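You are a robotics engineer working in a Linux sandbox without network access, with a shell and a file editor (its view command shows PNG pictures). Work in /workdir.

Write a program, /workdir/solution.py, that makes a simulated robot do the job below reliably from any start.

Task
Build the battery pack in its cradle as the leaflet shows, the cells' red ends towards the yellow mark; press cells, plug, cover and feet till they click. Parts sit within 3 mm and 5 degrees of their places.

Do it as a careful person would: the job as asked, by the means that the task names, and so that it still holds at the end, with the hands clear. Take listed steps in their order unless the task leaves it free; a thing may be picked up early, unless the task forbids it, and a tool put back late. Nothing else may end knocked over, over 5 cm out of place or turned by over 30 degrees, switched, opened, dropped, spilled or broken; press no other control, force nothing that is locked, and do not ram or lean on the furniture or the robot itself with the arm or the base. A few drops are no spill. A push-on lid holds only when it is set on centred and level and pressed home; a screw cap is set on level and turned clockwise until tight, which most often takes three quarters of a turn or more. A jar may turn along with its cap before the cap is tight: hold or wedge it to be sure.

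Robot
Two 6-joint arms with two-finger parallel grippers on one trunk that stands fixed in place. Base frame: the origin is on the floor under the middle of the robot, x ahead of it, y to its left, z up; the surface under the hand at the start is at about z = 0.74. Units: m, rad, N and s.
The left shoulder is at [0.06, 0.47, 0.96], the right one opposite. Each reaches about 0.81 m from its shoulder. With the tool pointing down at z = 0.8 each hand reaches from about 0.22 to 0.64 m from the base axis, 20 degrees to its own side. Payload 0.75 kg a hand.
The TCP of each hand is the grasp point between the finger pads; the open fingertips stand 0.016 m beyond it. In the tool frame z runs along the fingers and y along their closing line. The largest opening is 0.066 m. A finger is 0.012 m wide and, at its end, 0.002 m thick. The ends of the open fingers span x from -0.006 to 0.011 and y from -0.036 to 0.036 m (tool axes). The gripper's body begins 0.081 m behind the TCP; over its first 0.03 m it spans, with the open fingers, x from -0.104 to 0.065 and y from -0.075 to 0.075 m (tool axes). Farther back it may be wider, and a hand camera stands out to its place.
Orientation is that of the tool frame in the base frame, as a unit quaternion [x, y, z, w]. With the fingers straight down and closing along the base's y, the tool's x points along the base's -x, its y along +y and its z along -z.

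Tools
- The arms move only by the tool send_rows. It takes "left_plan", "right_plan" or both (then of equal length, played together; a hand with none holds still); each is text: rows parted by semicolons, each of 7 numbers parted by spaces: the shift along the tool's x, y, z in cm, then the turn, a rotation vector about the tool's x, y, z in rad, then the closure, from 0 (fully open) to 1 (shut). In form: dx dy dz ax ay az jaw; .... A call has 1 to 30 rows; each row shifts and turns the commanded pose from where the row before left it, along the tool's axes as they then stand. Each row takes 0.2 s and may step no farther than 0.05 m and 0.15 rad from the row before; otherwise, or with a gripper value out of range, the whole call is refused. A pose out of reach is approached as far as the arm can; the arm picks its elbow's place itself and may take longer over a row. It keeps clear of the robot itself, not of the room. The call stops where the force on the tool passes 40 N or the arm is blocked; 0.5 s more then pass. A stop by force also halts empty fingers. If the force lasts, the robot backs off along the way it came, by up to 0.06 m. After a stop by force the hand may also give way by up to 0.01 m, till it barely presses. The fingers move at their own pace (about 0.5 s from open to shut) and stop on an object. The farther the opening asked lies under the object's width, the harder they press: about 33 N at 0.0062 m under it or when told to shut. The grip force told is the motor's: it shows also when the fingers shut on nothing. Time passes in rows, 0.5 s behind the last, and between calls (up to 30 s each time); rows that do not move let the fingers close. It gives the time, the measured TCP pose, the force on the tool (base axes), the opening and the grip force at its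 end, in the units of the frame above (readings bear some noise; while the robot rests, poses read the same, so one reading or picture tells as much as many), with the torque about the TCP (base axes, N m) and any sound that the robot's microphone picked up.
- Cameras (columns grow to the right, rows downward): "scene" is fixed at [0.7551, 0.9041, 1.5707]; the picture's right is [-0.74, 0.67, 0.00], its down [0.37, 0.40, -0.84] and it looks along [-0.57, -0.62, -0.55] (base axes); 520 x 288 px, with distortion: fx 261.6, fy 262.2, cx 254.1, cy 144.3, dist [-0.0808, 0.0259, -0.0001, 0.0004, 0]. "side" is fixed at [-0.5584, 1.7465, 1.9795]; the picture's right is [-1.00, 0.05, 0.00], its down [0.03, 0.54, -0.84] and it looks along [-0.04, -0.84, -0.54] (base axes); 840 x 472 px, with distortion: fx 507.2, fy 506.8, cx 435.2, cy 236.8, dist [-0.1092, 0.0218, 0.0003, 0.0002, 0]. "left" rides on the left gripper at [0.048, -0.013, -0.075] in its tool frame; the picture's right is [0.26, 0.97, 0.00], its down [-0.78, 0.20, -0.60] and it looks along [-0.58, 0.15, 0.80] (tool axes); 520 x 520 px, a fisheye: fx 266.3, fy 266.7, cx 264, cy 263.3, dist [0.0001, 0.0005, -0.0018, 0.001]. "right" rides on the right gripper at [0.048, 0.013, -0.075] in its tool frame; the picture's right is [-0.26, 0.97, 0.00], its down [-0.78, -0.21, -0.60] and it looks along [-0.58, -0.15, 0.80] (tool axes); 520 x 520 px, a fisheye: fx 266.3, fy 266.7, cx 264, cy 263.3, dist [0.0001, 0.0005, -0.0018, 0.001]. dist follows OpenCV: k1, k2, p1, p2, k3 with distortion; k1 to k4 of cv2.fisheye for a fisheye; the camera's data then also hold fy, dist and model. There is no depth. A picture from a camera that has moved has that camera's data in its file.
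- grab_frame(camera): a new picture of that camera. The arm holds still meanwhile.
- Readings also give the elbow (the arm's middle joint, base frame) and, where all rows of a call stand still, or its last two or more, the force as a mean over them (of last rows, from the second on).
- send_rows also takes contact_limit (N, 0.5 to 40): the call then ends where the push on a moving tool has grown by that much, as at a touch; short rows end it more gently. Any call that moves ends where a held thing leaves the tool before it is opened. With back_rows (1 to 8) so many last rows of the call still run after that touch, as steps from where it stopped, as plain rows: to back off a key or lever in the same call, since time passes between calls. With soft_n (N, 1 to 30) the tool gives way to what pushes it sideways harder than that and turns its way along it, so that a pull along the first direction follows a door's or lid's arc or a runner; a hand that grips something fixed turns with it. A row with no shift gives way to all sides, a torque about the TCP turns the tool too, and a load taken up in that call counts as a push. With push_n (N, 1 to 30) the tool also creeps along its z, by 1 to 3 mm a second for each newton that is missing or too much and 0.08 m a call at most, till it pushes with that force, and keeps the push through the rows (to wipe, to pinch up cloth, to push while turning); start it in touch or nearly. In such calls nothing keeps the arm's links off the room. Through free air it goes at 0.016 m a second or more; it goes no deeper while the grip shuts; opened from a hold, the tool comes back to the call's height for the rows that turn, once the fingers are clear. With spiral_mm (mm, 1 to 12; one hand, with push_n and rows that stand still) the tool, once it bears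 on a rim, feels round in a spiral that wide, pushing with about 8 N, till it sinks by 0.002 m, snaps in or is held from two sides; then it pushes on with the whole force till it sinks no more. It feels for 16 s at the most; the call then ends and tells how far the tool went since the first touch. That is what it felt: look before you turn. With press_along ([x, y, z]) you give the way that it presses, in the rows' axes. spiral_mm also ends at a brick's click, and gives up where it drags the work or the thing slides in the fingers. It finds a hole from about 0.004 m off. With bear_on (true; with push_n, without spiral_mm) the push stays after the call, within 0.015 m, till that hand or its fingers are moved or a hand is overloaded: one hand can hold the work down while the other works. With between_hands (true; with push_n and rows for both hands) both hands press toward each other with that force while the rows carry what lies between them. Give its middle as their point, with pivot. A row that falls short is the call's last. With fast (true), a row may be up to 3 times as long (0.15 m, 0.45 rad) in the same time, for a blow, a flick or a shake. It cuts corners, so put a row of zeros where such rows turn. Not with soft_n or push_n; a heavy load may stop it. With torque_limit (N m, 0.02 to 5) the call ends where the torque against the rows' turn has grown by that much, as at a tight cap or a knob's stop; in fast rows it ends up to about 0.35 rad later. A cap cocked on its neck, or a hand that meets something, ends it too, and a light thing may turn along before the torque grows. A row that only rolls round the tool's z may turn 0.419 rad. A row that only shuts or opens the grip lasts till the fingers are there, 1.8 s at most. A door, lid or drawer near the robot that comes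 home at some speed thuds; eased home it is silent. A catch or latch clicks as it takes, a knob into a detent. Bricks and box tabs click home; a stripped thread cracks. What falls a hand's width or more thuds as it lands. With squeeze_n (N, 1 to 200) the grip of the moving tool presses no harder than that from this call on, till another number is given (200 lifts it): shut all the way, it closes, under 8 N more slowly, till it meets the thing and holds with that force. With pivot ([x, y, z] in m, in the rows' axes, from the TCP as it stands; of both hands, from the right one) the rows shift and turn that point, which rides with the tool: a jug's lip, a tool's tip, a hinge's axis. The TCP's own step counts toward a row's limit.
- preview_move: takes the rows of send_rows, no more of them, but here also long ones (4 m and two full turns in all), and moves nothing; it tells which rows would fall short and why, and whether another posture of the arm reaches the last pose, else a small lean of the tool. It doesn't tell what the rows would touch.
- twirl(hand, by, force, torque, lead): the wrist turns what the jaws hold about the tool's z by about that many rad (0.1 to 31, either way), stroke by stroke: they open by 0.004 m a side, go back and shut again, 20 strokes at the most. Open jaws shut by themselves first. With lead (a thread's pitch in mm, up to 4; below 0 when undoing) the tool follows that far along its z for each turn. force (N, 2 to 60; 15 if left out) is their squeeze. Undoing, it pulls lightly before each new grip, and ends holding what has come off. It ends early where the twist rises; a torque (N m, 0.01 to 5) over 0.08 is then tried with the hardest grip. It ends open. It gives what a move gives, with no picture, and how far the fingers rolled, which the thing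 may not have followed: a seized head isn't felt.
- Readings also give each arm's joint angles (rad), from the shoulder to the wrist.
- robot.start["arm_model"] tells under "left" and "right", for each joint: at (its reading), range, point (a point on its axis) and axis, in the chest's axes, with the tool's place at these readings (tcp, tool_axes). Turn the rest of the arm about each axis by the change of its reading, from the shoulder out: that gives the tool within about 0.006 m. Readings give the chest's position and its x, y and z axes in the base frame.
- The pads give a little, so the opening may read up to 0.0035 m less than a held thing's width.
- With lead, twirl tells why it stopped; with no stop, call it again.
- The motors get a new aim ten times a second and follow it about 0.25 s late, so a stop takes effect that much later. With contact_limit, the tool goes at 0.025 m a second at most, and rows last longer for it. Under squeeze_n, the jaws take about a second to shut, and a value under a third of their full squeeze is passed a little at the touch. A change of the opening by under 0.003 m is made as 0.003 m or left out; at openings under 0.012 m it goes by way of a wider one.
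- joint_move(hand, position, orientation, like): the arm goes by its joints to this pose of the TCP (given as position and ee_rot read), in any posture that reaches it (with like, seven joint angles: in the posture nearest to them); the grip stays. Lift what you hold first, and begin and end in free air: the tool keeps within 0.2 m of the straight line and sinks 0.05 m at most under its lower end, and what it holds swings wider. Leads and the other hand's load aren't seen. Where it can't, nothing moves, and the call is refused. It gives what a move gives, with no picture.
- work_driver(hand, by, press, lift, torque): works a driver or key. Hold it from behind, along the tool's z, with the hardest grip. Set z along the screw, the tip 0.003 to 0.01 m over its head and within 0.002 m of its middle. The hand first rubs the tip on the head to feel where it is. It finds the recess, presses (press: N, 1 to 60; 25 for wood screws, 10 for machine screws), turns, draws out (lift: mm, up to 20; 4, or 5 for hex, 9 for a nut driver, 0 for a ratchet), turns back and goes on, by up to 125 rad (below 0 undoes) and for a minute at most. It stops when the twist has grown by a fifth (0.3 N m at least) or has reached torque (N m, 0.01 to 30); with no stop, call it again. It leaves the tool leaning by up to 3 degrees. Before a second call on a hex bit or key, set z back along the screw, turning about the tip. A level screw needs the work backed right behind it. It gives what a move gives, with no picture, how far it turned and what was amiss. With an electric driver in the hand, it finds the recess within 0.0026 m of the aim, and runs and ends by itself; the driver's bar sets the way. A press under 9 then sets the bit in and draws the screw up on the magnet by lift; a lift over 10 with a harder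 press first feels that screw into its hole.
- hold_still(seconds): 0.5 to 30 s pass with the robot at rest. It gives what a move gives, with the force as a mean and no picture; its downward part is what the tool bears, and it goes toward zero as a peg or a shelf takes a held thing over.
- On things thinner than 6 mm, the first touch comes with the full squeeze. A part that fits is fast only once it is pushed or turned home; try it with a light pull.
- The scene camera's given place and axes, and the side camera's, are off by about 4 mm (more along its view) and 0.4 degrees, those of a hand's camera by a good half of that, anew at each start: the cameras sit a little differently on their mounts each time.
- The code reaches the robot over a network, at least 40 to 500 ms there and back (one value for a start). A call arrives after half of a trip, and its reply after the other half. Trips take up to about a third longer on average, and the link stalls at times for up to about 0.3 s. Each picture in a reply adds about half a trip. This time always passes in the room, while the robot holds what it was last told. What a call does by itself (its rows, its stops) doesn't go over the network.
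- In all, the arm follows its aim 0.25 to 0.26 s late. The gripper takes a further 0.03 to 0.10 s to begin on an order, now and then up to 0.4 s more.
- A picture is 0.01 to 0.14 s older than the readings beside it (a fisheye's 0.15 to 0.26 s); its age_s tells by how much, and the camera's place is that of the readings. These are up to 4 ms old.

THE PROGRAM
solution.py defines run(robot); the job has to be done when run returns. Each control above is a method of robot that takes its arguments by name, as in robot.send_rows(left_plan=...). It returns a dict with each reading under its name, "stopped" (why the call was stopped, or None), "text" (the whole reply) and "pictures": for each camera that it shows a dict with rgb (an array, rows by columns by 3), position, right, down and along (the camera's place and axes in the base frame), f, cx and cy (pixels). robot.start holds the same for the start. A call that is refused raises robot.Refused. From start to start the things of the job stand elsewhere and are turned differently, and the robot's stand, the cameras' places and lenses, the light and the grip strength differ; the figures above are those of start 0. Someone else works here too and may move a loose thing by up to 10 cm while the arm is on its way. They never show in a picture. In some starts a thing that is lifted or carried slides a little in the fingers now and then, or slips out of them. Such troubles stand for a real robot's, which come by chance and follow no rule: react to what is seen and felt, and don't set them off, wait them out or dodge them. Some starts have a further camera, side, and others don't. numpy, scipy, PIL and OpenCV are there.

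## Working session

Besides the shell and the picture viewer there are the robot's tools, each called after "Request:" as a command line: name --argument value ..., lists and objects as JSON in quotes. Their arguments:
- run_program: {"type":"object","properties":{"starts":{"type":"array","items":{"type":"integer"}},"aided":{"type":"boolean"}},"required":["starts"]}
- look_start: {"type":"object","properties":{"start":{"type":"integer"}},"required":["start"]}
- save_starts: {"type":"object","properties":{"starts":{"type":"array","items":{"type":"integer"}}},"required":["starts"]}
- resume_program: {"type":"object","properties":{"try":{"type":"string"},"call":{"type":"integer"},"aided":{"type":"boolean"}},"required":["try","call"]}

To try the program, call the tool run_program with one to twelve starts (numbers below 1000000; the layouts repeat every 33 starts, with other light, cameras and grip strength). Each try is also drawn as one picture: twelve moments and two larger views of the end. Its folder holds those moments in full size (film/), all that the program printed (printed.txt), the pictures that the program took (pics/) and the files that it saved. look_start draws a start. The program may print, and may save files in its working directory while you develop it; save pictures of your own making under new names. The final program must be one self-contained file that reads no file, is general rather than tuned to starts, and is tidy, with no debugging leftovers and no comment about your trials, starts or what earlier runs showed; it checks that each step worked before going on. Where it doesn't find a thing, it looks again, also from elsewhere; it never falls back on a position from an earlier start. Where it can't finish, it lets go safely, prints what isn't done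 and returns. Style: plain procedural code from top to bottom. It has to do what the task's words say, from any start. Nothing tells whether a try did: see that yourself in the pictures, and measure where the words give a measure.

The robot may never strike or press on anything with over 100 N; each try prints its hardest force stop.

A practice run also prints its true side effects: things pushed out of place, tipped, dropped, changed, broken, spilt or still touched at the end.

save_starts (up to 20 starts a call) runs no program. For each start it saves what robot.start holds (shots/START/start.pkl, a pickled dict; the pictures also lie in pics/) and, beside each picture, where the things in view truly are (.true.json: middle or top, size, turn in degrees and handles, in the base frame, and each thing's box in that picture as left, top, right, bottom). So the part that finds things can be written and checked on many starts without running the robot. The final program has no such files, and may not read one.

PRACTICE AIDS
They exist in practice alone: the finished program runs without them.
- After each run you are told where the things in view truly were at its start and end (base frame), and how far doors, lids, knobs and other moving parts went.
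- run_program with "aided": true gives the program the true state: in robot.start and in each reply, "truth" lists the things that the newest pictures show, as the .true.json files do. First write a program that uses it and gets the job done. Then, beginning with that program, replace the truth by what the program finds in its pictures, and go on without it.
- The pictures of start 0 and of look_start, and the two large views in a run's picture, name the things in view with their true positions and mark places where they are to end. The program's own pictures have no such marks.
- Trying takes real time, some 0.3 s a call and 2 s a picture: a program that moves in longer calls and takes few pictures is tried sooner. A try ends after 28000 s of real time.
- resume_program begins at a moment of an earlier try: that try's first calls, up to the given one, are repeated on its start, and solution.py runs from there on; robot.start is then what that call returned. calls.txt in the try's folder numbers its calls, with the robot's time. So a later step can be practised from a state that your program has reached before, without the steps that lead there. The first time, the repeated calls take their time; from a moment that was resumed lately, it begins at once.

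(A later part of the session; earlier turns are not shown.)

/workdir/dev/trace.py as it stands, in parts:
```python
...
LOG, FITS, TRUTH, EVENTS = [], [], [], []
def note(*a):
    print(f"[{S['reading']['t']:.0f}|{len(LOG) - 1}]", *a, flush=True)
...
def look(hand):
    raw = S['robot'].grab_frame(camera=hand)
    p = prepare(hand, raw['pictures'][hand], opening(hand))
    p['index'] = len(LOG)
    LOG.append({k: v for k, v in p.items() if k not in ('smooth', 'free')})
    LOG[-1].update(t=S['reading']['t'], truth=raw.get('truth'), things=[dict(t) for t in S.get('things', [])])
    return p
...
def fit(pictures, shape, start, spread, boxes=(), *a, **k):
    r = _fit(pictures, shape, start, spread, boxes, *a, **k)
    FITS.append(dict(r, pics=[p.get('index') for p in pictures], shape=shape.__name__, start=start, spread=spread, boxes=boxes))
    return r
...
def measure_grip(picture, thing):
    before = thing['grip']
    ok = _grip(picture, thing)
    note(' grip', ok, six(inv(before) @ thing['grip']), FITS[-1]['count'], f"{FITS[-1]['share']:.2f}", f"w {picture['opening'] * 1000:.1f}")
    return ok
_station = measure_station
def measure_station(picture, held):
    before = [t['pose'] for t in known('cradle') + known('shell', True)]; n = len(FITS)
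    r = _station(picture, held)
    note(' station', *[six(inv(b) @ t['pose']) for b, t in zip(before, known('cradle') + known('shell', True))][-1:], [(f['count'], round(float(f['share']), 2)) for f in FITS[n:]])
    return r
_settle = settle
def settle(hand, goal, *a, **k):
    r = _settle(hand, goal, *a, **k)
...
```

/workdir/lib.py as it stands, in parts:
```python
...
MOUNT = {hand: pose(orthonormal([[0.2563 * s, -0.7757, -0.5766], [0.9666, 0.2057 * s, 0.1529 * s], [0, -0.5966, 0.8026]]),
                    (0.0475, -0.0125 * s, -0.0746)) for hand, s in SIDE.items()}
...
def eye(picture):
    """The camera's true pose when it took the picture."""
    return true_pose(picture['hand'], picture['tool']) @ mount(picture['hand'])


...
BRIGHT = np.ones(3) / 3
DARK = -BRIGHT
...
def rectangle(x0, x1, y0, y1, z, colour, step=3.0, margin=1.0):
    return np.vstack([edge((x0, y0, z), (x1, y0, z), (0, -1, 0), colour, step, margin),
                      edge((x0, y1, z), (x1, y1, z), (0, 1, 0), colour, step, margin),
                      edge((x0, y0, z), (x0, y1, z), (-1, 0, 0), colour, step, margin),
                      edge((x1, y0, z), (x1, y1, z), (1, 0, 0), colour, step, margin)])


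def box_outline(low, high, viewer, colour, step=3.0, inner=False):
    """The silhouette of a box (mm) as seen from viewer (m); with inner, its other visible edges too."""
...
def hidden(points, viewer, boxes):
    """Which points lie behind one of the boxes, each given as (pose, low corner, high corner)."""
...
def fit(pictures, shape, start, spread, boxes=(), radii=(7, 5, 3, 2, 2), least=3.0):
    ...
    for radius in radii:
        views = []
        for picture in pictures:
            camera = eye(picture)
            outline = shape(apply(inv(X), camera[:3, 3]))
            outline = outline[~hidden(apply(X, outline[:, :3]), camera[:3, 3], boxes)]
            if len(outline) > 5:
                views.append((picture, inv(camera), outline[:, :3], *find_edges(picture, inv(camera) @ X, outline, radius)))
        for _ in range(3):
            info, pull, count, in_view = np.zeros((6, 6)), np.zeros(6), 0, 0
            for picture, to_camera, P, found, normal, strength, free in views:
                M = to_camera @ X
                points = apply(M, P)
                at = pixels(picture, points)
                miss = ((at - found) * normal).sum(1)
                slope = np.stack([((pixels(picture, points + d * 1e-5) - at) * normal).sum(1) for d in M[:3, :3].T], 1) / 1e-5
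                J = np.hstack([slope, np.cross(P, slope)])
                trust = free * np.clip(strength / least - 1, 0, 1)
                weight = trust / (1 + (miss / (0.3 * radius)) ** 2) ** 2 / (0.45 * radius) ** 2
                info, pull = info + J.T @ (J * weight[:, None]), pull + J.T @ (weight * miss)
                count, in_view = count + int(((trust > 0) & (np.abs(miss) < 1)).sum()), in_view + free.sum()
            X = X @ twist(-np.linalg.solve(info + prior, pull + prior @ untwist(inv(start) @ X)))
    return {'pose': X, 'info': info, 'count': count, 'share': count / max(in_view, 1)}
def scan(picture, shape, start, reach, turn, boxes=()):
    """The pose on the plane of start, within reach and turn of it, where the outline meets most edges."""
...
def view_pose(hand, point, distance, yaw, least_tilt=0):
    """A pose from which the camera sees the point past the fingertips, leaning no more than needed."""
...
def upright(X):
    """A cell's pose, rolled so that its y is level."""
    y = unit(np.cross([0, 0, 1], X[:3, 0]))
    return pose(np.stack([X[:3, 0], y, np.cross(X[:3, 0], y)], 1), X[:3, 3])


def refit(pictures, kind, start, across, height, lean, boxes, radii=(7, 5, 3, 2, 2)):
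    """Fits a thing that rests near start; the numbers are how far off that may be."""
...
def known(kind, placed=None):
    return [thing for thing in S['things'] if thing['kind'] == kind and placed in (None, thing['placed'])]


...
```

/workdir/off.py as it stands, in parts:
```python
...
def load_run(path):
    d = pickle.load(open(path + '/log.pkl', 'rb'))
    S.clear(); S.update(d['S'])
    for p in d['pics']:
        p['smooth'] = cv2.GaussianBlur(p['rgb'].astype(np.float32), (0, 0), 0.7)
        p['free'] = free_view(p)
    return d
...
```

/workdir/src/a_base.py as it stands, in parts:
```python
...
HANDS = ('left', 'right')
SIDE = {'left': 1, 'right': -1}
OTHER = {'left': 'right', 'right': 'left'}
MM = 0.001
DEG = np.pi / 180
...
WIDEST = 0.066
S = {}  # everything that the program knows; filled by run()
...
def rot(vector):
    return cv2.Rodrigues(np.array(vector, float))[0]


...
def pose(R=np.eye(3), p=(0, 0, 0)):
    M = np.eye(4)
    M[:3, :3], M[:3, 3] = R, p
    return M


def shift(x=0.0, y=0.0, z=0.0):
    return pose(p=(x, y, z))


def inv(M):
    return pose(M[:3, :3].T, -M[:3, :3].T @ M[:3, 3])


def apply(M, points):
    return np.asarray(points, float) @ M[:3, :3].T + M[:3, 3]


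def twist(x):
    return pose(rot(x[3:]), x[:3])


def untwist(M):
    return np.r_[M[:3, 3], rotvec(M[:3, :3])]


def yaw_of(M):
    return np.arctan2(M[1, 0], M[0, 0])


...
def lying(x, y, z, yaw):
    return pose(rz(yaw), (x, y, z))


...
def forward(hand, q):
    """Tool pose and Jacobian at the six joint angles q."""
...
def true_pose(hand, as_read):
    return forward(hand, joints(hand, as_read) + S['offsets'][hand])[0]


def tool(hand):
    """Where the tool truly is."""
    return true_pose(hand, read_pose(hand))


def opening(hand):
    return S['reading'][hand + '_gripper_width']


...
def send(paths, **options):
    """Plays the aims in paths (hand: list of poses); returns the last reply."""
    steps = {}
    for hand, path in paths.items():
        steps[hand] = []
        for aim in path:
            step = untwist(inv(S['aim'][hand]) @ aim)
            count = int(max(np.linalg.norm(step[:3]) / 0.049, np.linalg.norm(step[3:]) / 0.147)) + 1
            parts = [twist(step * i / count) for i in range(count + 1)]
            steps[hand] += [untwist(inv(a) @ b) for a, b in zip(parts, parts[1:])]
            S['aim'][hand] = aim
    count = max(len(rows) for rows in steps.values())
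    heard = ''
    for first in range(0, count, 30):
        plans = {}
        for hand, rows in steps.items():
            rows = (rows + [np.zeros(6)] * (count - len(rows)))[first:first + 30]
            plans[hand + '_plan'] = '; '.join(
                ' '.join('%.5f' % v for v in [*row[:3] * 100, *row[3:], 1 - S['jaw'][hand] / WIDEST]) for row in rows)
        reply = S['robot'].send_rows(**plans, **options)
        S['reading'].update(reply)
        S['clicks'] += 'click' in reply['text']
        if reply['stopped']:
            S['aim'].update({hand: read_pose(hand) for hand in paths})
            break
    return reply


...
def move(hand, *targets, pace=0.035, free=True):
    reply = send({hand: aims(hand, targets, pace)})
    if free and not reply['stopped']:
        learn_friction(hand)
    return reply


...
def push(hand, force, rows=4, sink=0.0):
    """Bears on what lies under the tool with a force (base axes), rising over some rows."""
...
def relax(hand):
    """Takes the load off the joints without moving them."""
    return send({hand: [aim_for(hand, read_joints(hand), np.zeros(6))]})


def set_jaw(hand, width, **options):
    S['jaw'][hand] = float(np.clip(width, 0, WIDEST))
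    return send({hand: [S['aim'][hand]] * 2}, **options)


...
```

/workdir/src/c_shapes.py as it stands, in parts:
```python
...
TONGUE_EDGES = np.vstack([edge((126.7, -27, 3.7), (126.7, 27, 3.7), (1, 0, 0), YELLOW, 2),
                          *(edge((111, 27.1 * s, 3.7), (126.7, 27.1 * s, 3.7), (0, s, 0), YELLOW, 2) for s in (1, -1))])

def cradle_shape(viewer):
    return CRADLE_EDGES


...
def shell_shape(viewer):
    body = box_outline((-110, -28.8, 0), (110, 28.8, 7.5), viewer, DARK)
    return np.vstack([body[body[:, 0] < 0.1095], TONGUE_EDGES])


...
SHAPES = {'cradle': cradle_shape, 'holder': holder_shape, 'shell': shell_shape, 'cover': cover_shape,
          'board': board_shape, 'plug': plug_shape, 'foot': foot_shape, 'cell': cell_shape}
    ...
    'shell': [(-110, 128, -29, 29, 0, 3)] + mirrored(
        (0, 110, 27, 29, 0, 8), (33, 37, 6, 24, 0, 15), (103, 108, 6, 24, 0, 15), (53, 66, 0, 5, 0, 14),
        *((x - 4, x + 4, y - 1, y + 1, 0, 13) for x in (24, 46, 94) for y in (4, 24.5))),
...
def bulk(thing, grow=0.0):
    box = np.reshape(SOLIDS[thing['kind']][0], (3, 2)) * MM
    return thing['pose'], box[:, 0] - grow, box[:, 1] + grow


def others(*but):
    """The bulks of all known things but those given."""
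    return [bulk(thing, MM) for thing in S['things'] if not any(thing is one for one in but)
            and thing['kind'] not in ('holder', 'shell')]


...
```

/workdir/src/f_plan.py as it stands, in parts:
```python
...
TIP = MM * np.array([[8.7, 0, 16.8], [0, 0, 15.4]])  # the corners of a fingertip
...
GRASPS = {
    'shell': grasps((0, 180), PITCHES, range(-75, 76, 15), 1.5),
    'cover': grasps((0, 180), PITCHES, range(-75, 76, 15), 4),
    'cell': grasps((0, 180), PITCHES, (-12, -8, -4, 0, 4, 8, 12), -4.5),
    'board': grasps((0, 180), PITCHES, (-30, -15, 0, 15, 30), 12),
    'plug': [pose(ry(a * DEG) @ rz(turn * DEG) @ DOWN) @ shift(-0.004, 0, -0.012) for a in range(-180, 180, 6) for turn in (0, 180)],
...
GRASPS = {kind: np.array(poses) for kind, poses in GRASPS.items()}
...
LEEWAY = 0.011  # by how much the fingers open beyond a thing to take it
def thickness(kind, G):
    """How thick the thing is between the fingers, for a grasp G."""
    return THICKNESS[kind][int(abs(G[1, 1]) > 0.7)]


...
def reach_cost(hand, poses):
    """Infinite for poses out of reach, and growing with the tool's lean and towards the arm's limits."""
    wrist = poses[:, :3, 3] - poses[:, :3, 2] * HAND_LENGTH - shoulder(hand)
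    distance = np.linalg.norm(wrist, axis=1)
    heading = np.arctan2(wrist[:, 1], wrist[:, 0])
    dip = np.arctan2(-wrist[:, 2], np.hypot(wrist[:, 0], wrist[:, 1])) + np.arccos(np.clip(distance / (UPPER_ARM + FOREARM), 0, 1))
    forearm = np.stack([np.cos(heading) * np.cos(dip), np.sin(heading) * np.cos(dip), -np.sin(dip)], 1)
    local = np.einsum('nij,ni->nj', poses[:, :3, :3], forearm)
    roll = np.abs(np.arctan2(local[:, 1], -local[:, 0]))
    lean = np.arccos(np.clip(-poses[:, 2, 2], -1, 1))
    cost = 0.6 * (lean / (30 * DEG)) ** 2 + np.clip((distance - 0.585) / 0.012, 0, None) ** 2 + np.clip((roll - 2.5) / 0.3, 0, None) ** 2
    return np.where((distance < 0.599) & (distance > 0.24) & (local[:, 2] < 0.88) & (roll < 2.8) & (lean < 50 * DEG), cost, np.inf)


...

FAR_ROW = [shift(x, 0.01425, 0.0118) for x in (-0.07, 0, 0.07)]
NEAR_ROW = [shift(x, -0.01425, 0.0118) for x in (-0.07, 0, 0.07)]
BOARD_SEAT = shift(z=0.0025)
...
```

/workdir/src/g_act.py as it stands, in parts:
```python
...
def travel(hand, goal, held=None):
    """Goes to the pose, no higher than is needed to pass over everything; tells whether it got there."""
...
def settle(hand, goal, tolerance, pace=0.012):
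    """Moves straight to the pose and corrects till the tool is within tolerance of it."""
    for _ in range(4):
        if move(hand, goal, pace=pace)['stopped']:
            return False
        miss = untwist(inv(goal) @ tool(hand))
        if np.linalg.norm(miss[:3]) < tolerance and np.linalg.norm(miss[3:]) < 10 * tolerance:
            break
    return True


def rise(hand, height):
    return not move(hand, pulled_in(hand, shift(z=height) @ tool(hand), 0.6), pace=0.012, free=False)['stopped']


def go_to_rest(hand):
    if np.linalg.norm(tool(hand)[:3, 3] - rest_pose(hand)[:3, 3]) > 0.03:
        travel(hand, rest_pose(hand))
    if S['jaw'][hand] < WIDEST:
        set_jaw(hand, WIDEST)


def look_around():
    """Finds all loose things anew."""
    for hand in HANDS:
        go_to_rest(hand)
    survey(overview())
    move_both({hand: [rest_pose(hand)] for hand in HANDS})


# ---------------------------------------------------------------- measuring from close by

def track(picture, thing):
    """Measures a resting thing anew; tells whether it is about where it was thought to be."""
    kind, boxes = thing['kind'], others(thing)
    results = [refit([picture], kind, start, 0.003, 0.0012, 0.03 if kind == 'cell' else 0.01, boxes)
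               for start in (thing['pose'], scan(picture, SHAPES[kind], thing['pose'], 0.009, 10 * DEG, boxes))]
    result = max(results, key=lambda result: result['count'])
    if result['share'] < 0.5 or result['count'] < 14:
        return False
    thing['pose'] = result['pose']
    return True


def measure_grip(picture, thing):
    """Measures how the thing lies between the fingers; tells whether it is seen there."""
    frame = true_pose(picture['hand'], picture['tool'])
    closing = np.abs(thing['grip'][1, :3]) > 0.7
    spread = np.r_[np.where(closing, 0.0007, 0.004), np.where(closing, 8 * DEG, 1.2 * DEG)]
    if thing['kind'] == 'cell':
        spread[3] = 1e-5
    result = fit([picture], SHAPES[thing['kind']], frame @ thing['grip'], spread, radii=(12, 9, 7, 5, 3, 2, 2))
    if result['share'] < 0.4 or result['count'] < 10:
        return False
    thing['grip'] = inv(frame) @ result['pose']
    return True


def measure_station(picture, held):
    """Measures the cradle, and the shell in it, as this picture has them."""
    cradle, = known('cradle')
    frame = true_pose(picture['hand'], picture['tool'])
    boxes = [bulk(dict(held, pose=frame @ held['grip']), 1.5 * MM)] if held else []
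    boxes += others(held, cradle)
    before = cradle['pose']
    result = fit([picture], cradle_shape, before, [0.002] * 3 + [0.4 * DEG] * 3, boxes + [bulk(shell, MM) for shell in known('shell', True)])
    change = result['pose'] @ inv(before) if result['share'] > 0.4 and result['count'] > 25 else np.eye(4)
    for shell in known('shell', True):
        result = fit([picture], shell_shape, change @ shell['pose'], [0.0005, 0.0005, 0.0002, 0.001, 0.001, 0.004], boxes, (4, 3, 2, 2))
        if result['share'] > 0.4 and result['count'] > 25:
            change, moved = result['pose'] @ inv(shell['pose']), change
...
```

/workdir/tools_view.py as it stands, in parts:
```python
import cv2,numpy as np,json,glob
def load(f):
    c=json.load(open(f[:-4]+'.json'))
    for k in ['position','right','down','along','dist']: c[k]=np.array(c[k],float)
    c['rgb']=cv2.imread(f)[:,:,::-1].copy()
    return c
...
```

View /workdir/v/a.png

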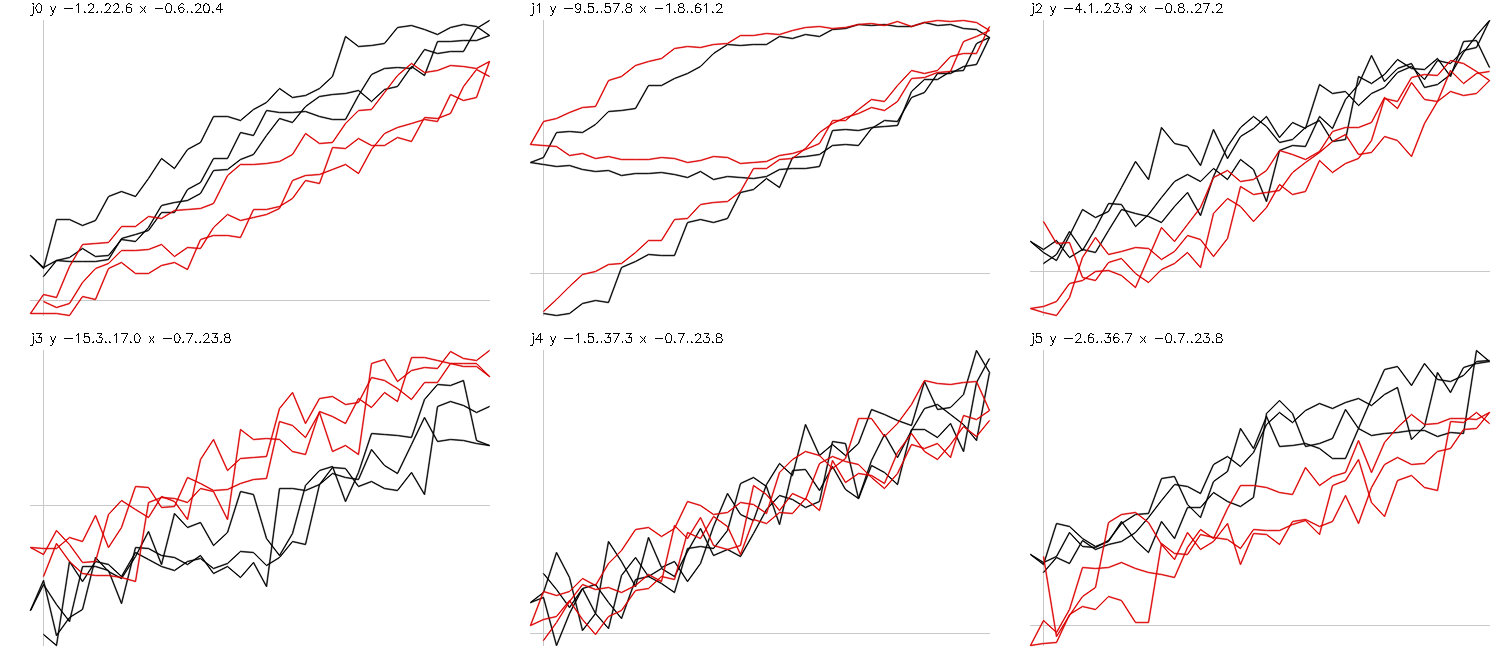

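```bash
cd /workdir && ./py - <<'EOF'
from off import *
d=pickle.load(open('runs/012_start0/log.pkl','rb'))
D=[x for x in d['data']]
i0=[i for i,x in enumerate(D) if x['phase']==1][0]
for x in D[i0-4:i0+7]: print(x['phase'],(x['left'][1]-D[i0]['left'][1])*1e3,(x['right'][1]-D[i0]['right'][1])*1e3, (forward('left',x['left'][1])[0][:3,3]-forward('left',D[i0]['left'][1])[0][:3,3])*1e3)
# increments in the ramp, autocorrelation
for h in HANDS:
    q=np.array([x[h][1]-x[h][0] for x in D[:35]])[8:]*1e3
    print(h,'std',q.std(0),'diff std',np.diff(q,axis=0).std(0)/2**.5)
    p=np.array([forward(h,x[h][1])[0][:3,3]-forward(h,x[h][0])[0][:3,3] for x in D[:35]])[8:]*1e3
    print('   cart',p.std(0),np.diff(p,axis=0).std(0)/2**.5)
d=pickle.load(open('runs/013_start0/log.pkl','rb'))
print(np.array(d['errs']).round(1))
EOF
```

```text
0 [-2.06 -6.53 -3.73 -1.25 -4.18  1.01] [-3.08 -7.07 -0.71 -0.3  -2.18  0.39] [ 1.4 -2.4  4.8]
0 [-2.07 -6.17 -0.37 -1.73 -7.84  1.84] [-0.97 -6.38 -1.89 -1.09  0.09  0.32] [ 1.1 -2.2  3.7]
0 [-0.23 -0.16 -0.29 -2.54  1.2   3.74] [ 0.47 -6.26 -1.01 -1.26 -1.17  1.63] [-0.4 -0.4  0.2]
0 [ 0.48  1.31 -2.83 -1.88  4.28  3.79] [-0.12 -0.19 -0.77 -0.12  0.96  0.11] [-0.1 -0.1  0.1]
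1 [0. 0. 0. 0. 0. 0.] [0. 0. 0. 0. 0. 0.] [0. 0. 0.]
1 [ 0.12  0.54 -0.22 -0.07 -0.29  0.2 ] [ 0.29  0.23  0.32  0.02 -0.6   0.17] [ 0.1 -0.  -0.2]
1 [ 0.51  0.31  1.65 -0.37 -1.84  1.  ] [ 1.04  0.95 -0.16 -0.67  0.96  1.4 ] [ 0.   0.3 -0.6]
1 [ 1.32  1.67  0.2  -2.49  0.83  4.07] [ 1.16  0.99  0.5  -0.59  0.25  1.36] [-0.1  0.4 -0.9]
1 [ 1.67  1.6   1.06 -2.67  0.12  4.63] [ 1.38  2.12 -1.1  -1.28  2.59  2.19] [-0.1  0.6 -1.1]
1 [ 0.35  2.84 -0.58  0.98  1.89  1.29] [ 1.46  1.87  0.46 -1.1   1.3   1.94] [-0.2  0.5 -1.4]
2 [-0.06  2.56 -1.8  -1.44 -0.92 -7.76] [ 2.12  1.89  0.5  -8.34 -0.02  4.72] [ 0.3 -0.5 -0.7]
left std [0.91 1.86 2.05 2.17 3.2  2.44] diff std [0.59 1.8  1.26 1.33 2.44 1.78]
   cart [0.65 0.51 1.03] [0.57 0.41 1.08]
right std [0.82 1.43 1.55 1.92 2.27 2.46] diff std [0.66 1.34 1.15 1.79 2.03 1.76]
   cart [0.43 0.44 0.72] [0.42 0.39 0.74]
[[ 0.   0.   0.   1.1 -2.2  2.  -0.3 -0.4 -0.1]
 [ 0.   0.   1.  -0.3 -0.4 -0.5  0.2  0.1 -0.1]
 [ 0.   0.   2.   0.2 -0.1 -0.3  0.3  0.1 -0.2]
 [ 0.   1.   0.  -0.7 -0.5 -1.4 -0.1  0.   0.2]
 [ 0.   1.   1.  -0.8 -0.4 -1.3 -0.1  0.  -0.1]
 [ 0.   1.   2.   0.1  0.5 -1.1  0.1  0.  -0.1]
 [ 0.   2.   0.  -0.1  0.6  1.8 -0.2 -0.  -0.2]
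 [ 0.   2.   1.   0.1  0.5  0.3  0.4  0.1  0.4]
 [ 0.   2.   2.  -1.7 -0.6 -1.1 -0.1  0.4  0.1]
 [ 1.   0.   0.   1.1 -0.   0.7  0.2 -0.3 -0. ]
 [ 1.   0.   1.   0.1  1.2 -1.5  0.3  0.  -0.1]
 [ 1.   0.   2.  -0.   0.9 -1.3  0.1  0.  -0.1]
 [ 1.   1.   0.   0.5 -0.4  1.4 -0.1 -0.3  0.1]
 [ 1.   1.   1.   0.9  0.4  0.8 -0.1 -0.3  0.2]
 [ 1.   1.   2.   0.4  0.7 -0.2  0.  -0.2  0.3]
 [ 1.   2.   0.  -1.8  1.2 -1.8  0.3  0.4  0. ]
 [ 1.   2.   1.  -1.5  0.1 -1.7  0.2  0.3  0. ]
 [ 1.   2.   2.   0.2 -0.6  1.2 -0.   0.  -0. ]
 [ 2.   0.   0.   0.4 -0.2  0.2  0.  -0.3  0.2]
 [ 2.   0.   1.   0.8 -0.5 -0.2 -0.1 -0.4  0.2]
 [ 2.   0.   2.   0.8 -0.5 -0.3 -0.1 -0.3  0.2]
 [ 2.   1.   0.  -0.3  0.6  0.5  0.1 -0.2 -0.1]
 [ 2.   1.   1.  -1.2  1.  -0.8 -0.2  0.4 -0.2]
 [ 2.   1.   2.  -0.1  0.2  0.1  0.2  0.1 -0.1]
 [ 2.   2.   0.  -0.4 -1.1  0.9 -0.  -0.4 -0.2]
 [ 2.   2.   1.  -1.2  1.5 -1.3  0.1  0.3  0.2]
 [ 2.   2.   2.  -0.2  0.5 -0.3  0.3 -0.  -0.3]]
```

```bash
cd /workdir && ./py show.py runs/014_start0 71,72,73,62,63,68 1.0 3
```

```text
(no output)
```

View /workdir/v/a.png

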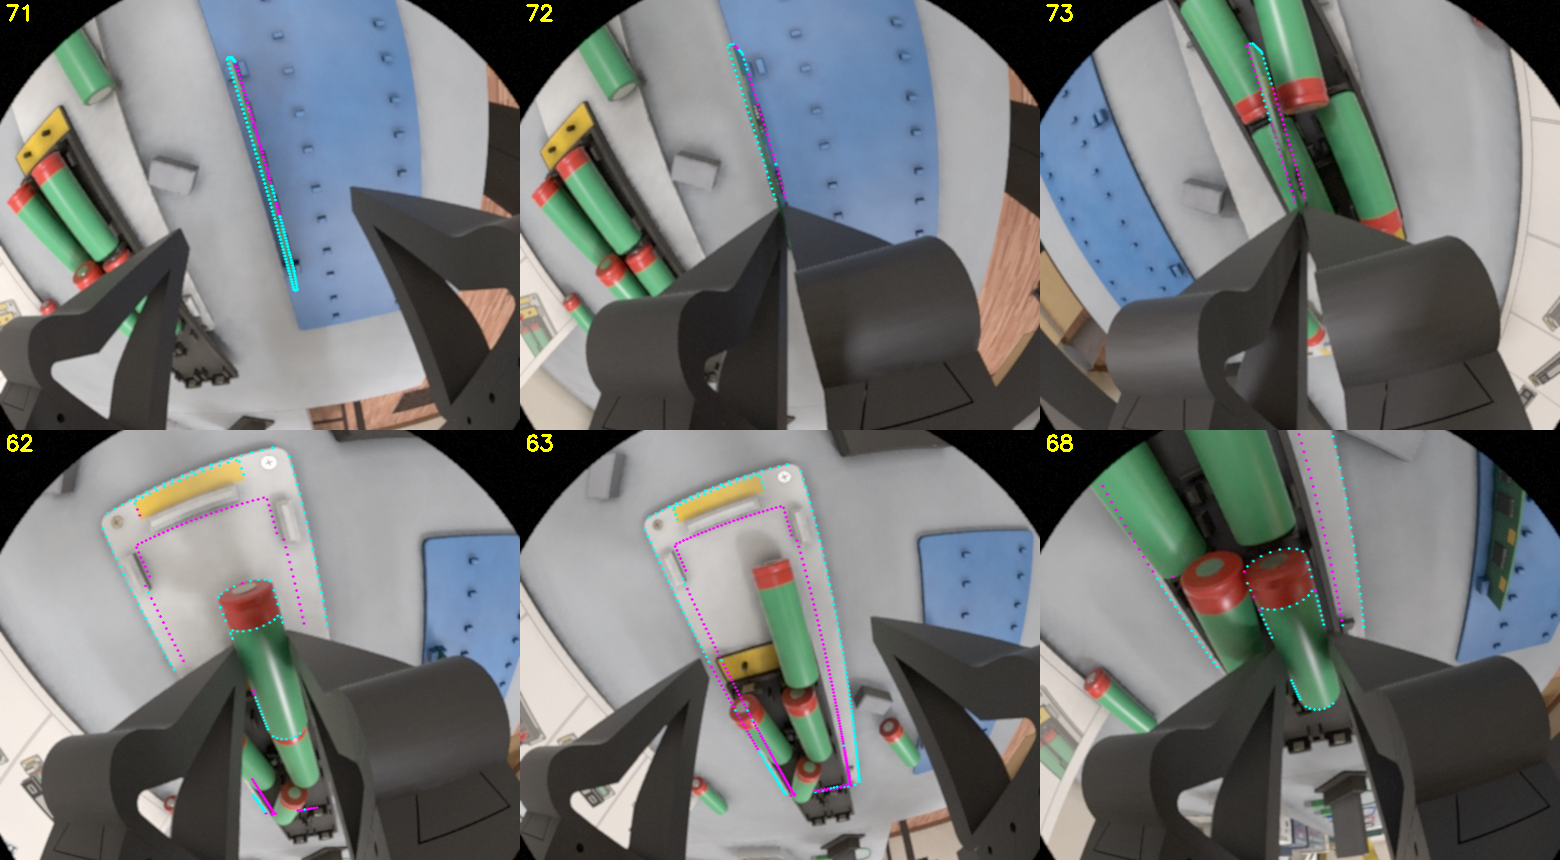

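```bash
cd /workdir
python3 - <<'EOF'
def sub(p,a,b,n=1):
    s=open(p).read(); assert a in s,(p,a); open(p,'w').write(s.replace(a,b,n))
c='/workdir/src/c_shapes.py'
sub(c,'''    body = box_outline((-110, -28.8, 0), (110, 28.8, 7.5), viewer, DARK)
    return np.vstack([body[body[:, 0] < 0.1095], TONGUE_EDGES])
''','''    """The silhouette, the tongue and the metal contacts that face the viewer."""
    body = box_outline((-110, -28.9, 0), (110, 28.9, 7), viewer, DARK)
    edges = [body[body[:, 0] < 0.1095], TONGUE_EDGES]
    for x, facing in [(bay + 33.1 * end, -end) for bay in (-70, 0, 70) for end in (1, -1)]:
        if (viewer[0] - x * MM) * facing > 0.3 * viewer[2]:
            edges += [rectangle(7.4, 15, y - 3.65, y + 3.65, x, BRIGHT, 1.7)[:, [2, 1, 0, 5, 4, 3, 8, 7, 6, 9, 10, 11]] for y in (14.5, -14.5)]
    edges = np.vstack(edges)
    return edges[~hidden(edges[:, :3], viewer, DIVIDERS)]
''')
sub(c,'''

def cradle_shape(viewer):''','''DIVIDERS = [(np.eye(4), MM * np.array([x - 1.5, y, 0]), MM * np.array([x + 1.5, y + 19, 17.5])) for x in (-105, -35, 35, 105) for y in (-24, 5)]


def cradle_shape(viewer):''')
sub(c,"(33, 37, 6, 24, 0, 15), (103, 108, 6, 24, 0, 15), (53, 66, 0, 5, 0, 14)","(33, 37, 5, 24, 0, 18), (103, 107, 5, 24, 0, 18), (53, 66, 0, 5, 0, 14)")
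a='/workdir/src/a_base.py'
sub(a,"S['clicks'] += 'click' in reply['text']","S['clicks'] += sum(line.count('snap') + line.count('click') for line in reply['text'].split('\\n') if line.startswith('heard'))")
f='/workdir/src/f_plan.py'
sub(f,"""    return np.where((distance < 0.599)""","""    cost += np.clip((np.arccos(-poses[:, 2, :3] @ MOUNT[hand][:3, 2]) - 45 * DEG) / (16 * DEG), 0, None) ** 2
    return np.where((distance < 0.599)""")
sub(f,"Infinite for poses out of reach, and growing with the tool's lean and towards the arm's limits.","Infinite for poses out of reach; grows with the tool's lean, a flat view and towards the arm's limits.")
sub(f,"shift(x, 0.01425, 0.0118)","shift(x, 0.0144, 0.0114)"); sub(f,"shift(x, -0.01425, 0.0118)","shift(x, -0.0144, 0.0114)")
g='/workdir/src/g_act.py'
s=open(g).read()
s=s[:s.index('# ---------------------------------------------------------------- measuring from close by')]
s=s.replace('''    for _ in range(4):
        if move(hand, goal, pace=pace)['stopped']:
            return False
        miss = untwist(inv(goal) @ tool(hand))
        if np.linalg.norm(miss[:3]) < tolerance and np.linalg.norm(miss[3:]) < 10 * tolerance:
            break
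''','''    for _ in range(3):
        if move(hand, goal, pace=pace)['stopped']:
            return False
        miss = (tool(hand) - goal)[:3, 3]
        if np.hypot(miss[0], miss[1]) < tolerance and abs(miss[2]) < 3 * tolerance:
            break
''')
s+='''# ---------------------------------------------------------------- measuring from close by

def track(picture, thing):
    """Measures a resting thing anew; tells whether it is about where it was thought to be."""
    kind, boxes = thing['kind'], others(thing)
    lean = 0.03 if kind == 'cell' else 0.01
    result = refit([picture], kind, thing['pose'], 0.002, 0.0012, lean, boxes)
    if result['share'] < 0.7:
        start = scan(picture, SHAPES[kind], thing['pose'], 0.009, 10 * DEG, boxes)
        result = clearly_better(result, refit([picture], kind, start, 0.003, 0.0012, lean, boxes))
    if result['share'] < 0.5 or result['count'] < 14:
        return False
    thing['pose'] = result['pose']
    return True


def clearly_better(usual, other):
    return other if other['count'] > 1.15 * usual['count'] + 3 else usual


def squeezed(grip):
    """The pose in the tool frame that a thing takes when the fingers shut on it."""
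    axis = np.abs(grip[1, :3]).argmax()
    side = grip[:3, axis] * np.sign(grip[1, axis])
    turn = rot(np.cross(side, [0, 1, 0]))
    at_tips = apply(inv(grip), TIP.mean(0)) * (np.arange(3) != axis)
    return pose(turn @ grip[:3, :3], TIP.mean(0) - turn @ grip[:3, :3] @ at_tips)


def measure_grip(picture, thing):
    """Measures how the thing lies between the fingers; tells whether it is seen there."""
    frame = true_pose(picture['hand'], picture['tool'])
    closing = np.abs(thing['grip'][1, :3]) > 0.7
    results = []
    for slide, turn, radii in ((0.0008, 1 * DEG, (5, 3, 2, 2)), (0.005, 8 * DEG, (16, 12, 9, 7, 5, 3, 2, 2))):
        spread = np.r_[np.where(closing, 0.0005, slide), np.where(closing, turn, 1 * DEG)]
        if thing['kind'] == 'cell':
            spread[3] = 1e-5
        results.append(fit([picture], SHAPES[thing['kind']], frame @ thing['grip'], spread, radii=radii))
    result = clearly_better(*results)
    if result['share'] < 0.45 or result['count'] < 10:
        return False
    thing['grip'] = inv(frame) @ result['pose']
    return True


def measure_station(picture, held=None):
    """The small shift that brings the cradle, or the shell in it, to where this picture has it."""
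    cradle, = known('cradle')
    frame = true_pose(picture['hand'], picture['tool'])
    boxes = [bulk(dict(held, pose=frame @ held['grip']), 1.5 * MM)] if held else []
    boxes += others(held, cradle)
    change = np.eye(4)
    for thing, spread in [(cradle, [0.0008] * 3 + [0.004] * 3)] + [(shell, [0.0005, 0.0005, 0.0002, 0.001, 0.001, 0.004]) for shell in known('shell', True)]:
        beside = [bulk(shell, MM) for shell in known('shell', True) if shell is not thing]
        result = fit([picture], SHAPES[thing['kind']], change @ thing['pose'], spread, boxes + beside, (5, 3, 2, 2))
        if result['share'] > 0.45 and result['count'] > 25:
            change = result['pose'] @ inv(thing['pose'])
    return change


def seat_frame(kind):
    return known('cradle' if kind == 'shell' else 'shell')[0]['pose']


def offset_from_seat(picture, thing, seat):
    """The thing's pose relative to its seat, or None if it is not seen near there."""
    kind = thing['kind']
    home = measure_station(picture) @ seat_frame(kind) @ seat
    start = home @ inv(seat_frame(kind) @ seat) @ thing['pose']
    result = refit([picture], kind, upright(start) if kind == 'cell' else start, 0.003, 0.003, 0.05, others(thing, *known('cradle')))
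    return inv(home) @ result['pose'] if result['share'] > 0.4 and result['count'] > 12 else None


# ---------------------------------------------------------------- taking and putting

def take(plan):
    """Picks the thing up as planned; tells whether the hand holds it."""
    hand, thing, G = plan['hand'], plan['thing'], plan['grasp']
    kind, planned = thing['kind'], thing['pose']
    in_thing = inv(planned) @ plan['from'] @ G
    width = thickness(kind, G)
    go_to_rest(OTHER[hand])
    S['jaw'][hand] = WIDEST
    travel(hand, shift(z=0.06) @ planned @ in_thing)
    for height in (0.03, 0.0):
        if not track(look(hand), thing):
            look_around()
            return False
        miss = untwist(inv(planned) @ thing['pose'])
        if np.linalg.norm(miss[:3]) > 0.01 or np.linalg.norm(miss[3:]) > 12 * DEG:
            return False
        goal = thing['pose'] @ in_thing
        if height:
            move(hand, shift(z=height) @ goal, pace=0.012)
    S['jaw'][hand] = min(width + LEEWAY, WIDEST)
    settle(hand, shift(z=0.018) @ goal, 0.0013)
    move(hand, goal, pace=0.006, free=False)
    set_jaw(hand, 0)
    thing['grip'] = squeezed(inv(tool(hand)) @ goal @ inv(G))
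    if holds(hand, thing) and rise(hand, 0.03) and measure_grip(look(hand), thing):
        return True
    let_go(hand, thing)
    look_around()
    return False


def holds(hand, thing):
    width = thickness(thing['kind'], inv(thing['grip']))
    return width - 0.005 < opening(hand) < width + 0.004


def let_go(hand, thing):
    relax(hand)
    thing['pose'] = tool(hand) @ thing['grip']
    set_jaw(hand, thickness(thing['kind'], inv(thing['grip'])) + 0.004)
    rise(hand, 0.02)
    S['jaw'][hand] = WIDEST
    rise(hand, 0.025)


def set_down(plan):
    """Puts the held thing on a free spot of the bench."""
    hand, thing = plan['hand'], plan['thing']
    goal = lambda height: shift(z=height) @ plan['to'] @ inv(thing['grip'])
    if travel(hand, goal(0.025), thing) and holds(hand, thing):
        measure_grip(look(hand), thing)
        move(hand, goal(0.004), goal(0), pace=0.007, free=False)
        push(hand, np.array([0, 0, -2.0]), 2, 0.001)
    let_go(hand, thing)
    thing['pose'] = plan['rest']
    if not track(look(hand), thing):
        look_around()


# How high over its seat a thing is still free, and where it begins to bear.
MOUTH = {'shell': 0.010, 'cell': 0.017, 'board': 0.015, 'plug': 0.008, 'cover': 0.012, 'foot': 0.008}
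BEARS = {'shell': 0.0, 'cell': 0.005, 'board': 0.001, 'plug': 0.002, 'cover': 0.003, 'foot': 0.002}


def put_in(plan, seat):
    """Brings the held thing into its seat and presses it home; tells whether it sits there."""
    hand, thing = plan['hand'], plan['thing']
    kind = thing['kind']
    place = plan['to']
    goal = lambda height: shift(z=height) @ place @ inv(thing['grip'])
    there = travel(hand, goal(MOUTH[kind] + 0.018), thing)
    for height in (MOUTH[kind] + 0.003, MOUTH[kind]):
        if not there or not holds(hand, thing):
            let_go(hand, thing)
            look_around()
            return False
        picture = look(hand)
        measure_grip(picture, thing)
        place = measure_station(picture, thing) @ plan['to']
        there = settle(hand, goal(height), 0.0008 if height == MOUTH[kind] else 0.003)
    move(hand, goal(BEARS[kind]), pace=0.003, free=False)
    clicks = S['clicks']
    for force in (0, 3, 8, 14, 20) if kind not in ('shell', 'board') else (0, 3, 8):
        reply = push(hand, np.array([0, 0, -force]), 3, 0.0015) if force else S['reading']
        note('push', force, apply(inv(seat_frame(kind)), (tool(hand) @ thing['grip'])[:3, 3]) * 1000 - apply(inv(seat_frame(kind)), place[:3, 3]) * 1000, reply[hand + '_wrist_force'], S['clicks'] - clicks)
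        if reply['stopped'] or S['clicks'] > clicks:
            break
    let_go(hand, thing)
    thing['pose'] = plan['to']
    if kind == 'shell':
        move(hand, view_pose(hand, place[:3, 3], 0.17, yaw_of(place) + np.pi / 2 * SIDE[hand]))
    offset = offset_from_seat(look(hand), thing, seat)
    note('SEATED', None if offset is None else six(offset))
    thing.update(pose=seat_frame(kind) @ seat, placed=True)
    if kind == 'shell' and offset is not None:
        thing['pose'] = thing['pose'] @ lying(*offset[:2, 3], 0, yaw_of(offset))
        if np.abs(offset[:3, 3]).max() > 0.002:
            raise Exception('shell')
    return True
'''
open(g,'w').write(s)
t='/workdir/dev/trace.py'
s=open(t).read()
i=s.index('_station = measure_station'); j=s.index('_settle = settle')
s=s[:i]+'''_station = measure_station
def measure_station(picture, held=None):
    n = len(FITS)
    r = _station(picture, held)
    C = S['cradle']
    note(' station', six(inv(C) @ r @ C), [(f['count'], round(float(f['share']), 2)) for f in FITS[n:]])
    return r
'''+s[j:]
s=s.replace("FITS[-1]['count'], f\"{FITS[-1]['share']:.2f}\", f\"w","FITS[-2]['count'], FITS[-1]['count'], f\"{FITS[-2]['share']:.2f}\", f\"w")
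open(t,'w').write(s)
EOF
./build.sh dev/trace.py; ./py - <<'EOF'
from off import *
d=load_run('runs/014_start0'); P=d['pics']
six=lambda M: untwist(M)*[1000,1000,1000,57,57,57]
th=[t for t in P[28]['things'] if t['kind']=='shell'][0]; S['things']=P[28]['things']; X0=th['pose']
for i in (28,29):
    print(track(P[i],th), six(inv(X0)@th['pose']))
    r=refit([P[i]],'shell',X0@shift(0.004),0.003,0.0012,0.01,[]); print('  ',six(inv(X0)@r['pose']),r['count'],r['share'])
th=dict([t for t in P[31]['things'] if t['kind']=='shell'][0]); g0=th['grip']
for i in (30,31,32): print(measure_grip(P[i],th), six(inv(g0)@th['grip']))
g=inv(GRASPS['cell'][40])@twist(np.array([.001,.002,.001,0.02,0.02,0.03])); print(six(GRASPS['cell'][40]@squeezed(g)))
g=inv(GRASPS['foot'][30])@twist(np.array([.001,.002,.001,0.02,0.02,0.03])); print(six(GRASPS['foot'][30]@squeezed(g)))
for h in HANDS: print(view_pose(h,S['cradle'][:3,3],0.17,-np.pi/2+np.pi/2*SIDE[h]))
EOF
```

```text
True [ 0.55 -0.42  1.16  0.12 -0.16 -0.03]
   [ 0.59 -0.42  1.15  0.13 -0.16 -0.03] 236 0.9402390438247012
True [ 0.72 -0.52  1.02  0.16 -0.1  -0.03]
   [ 0.74 -0.52  1.01  0.13 -0.09 -0.04] 224 0.9068825910931174
True [-6.8   0.05  0.4  -0.01 -0.04  0.  ]
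True [-7.14  0.06  0.07  0.15  0.13  0.08]
True [-7.18  0.05 -0.28  0.09  0.91  0.07]
[ 1.06 -0.    0.96  0.    1.14  0.  ]
[-0.    1.97  1.02  1.14  0.    0.  ]
[[-0.96  0.06  0.29  0.48]
 [-0.06  0.93 -0.37 -0.05]
 [-0.29 -0.37 -0.88  0.83]
 [ 0.    0.    0.    1.  ]]
[[ 1.    0.    0.    0.48]
 [ 0.   -1.    0.   -0.09]
 [ 0.    0.   -1.    0.84]
 [ 0.    0.    0.    1.  ]]
```

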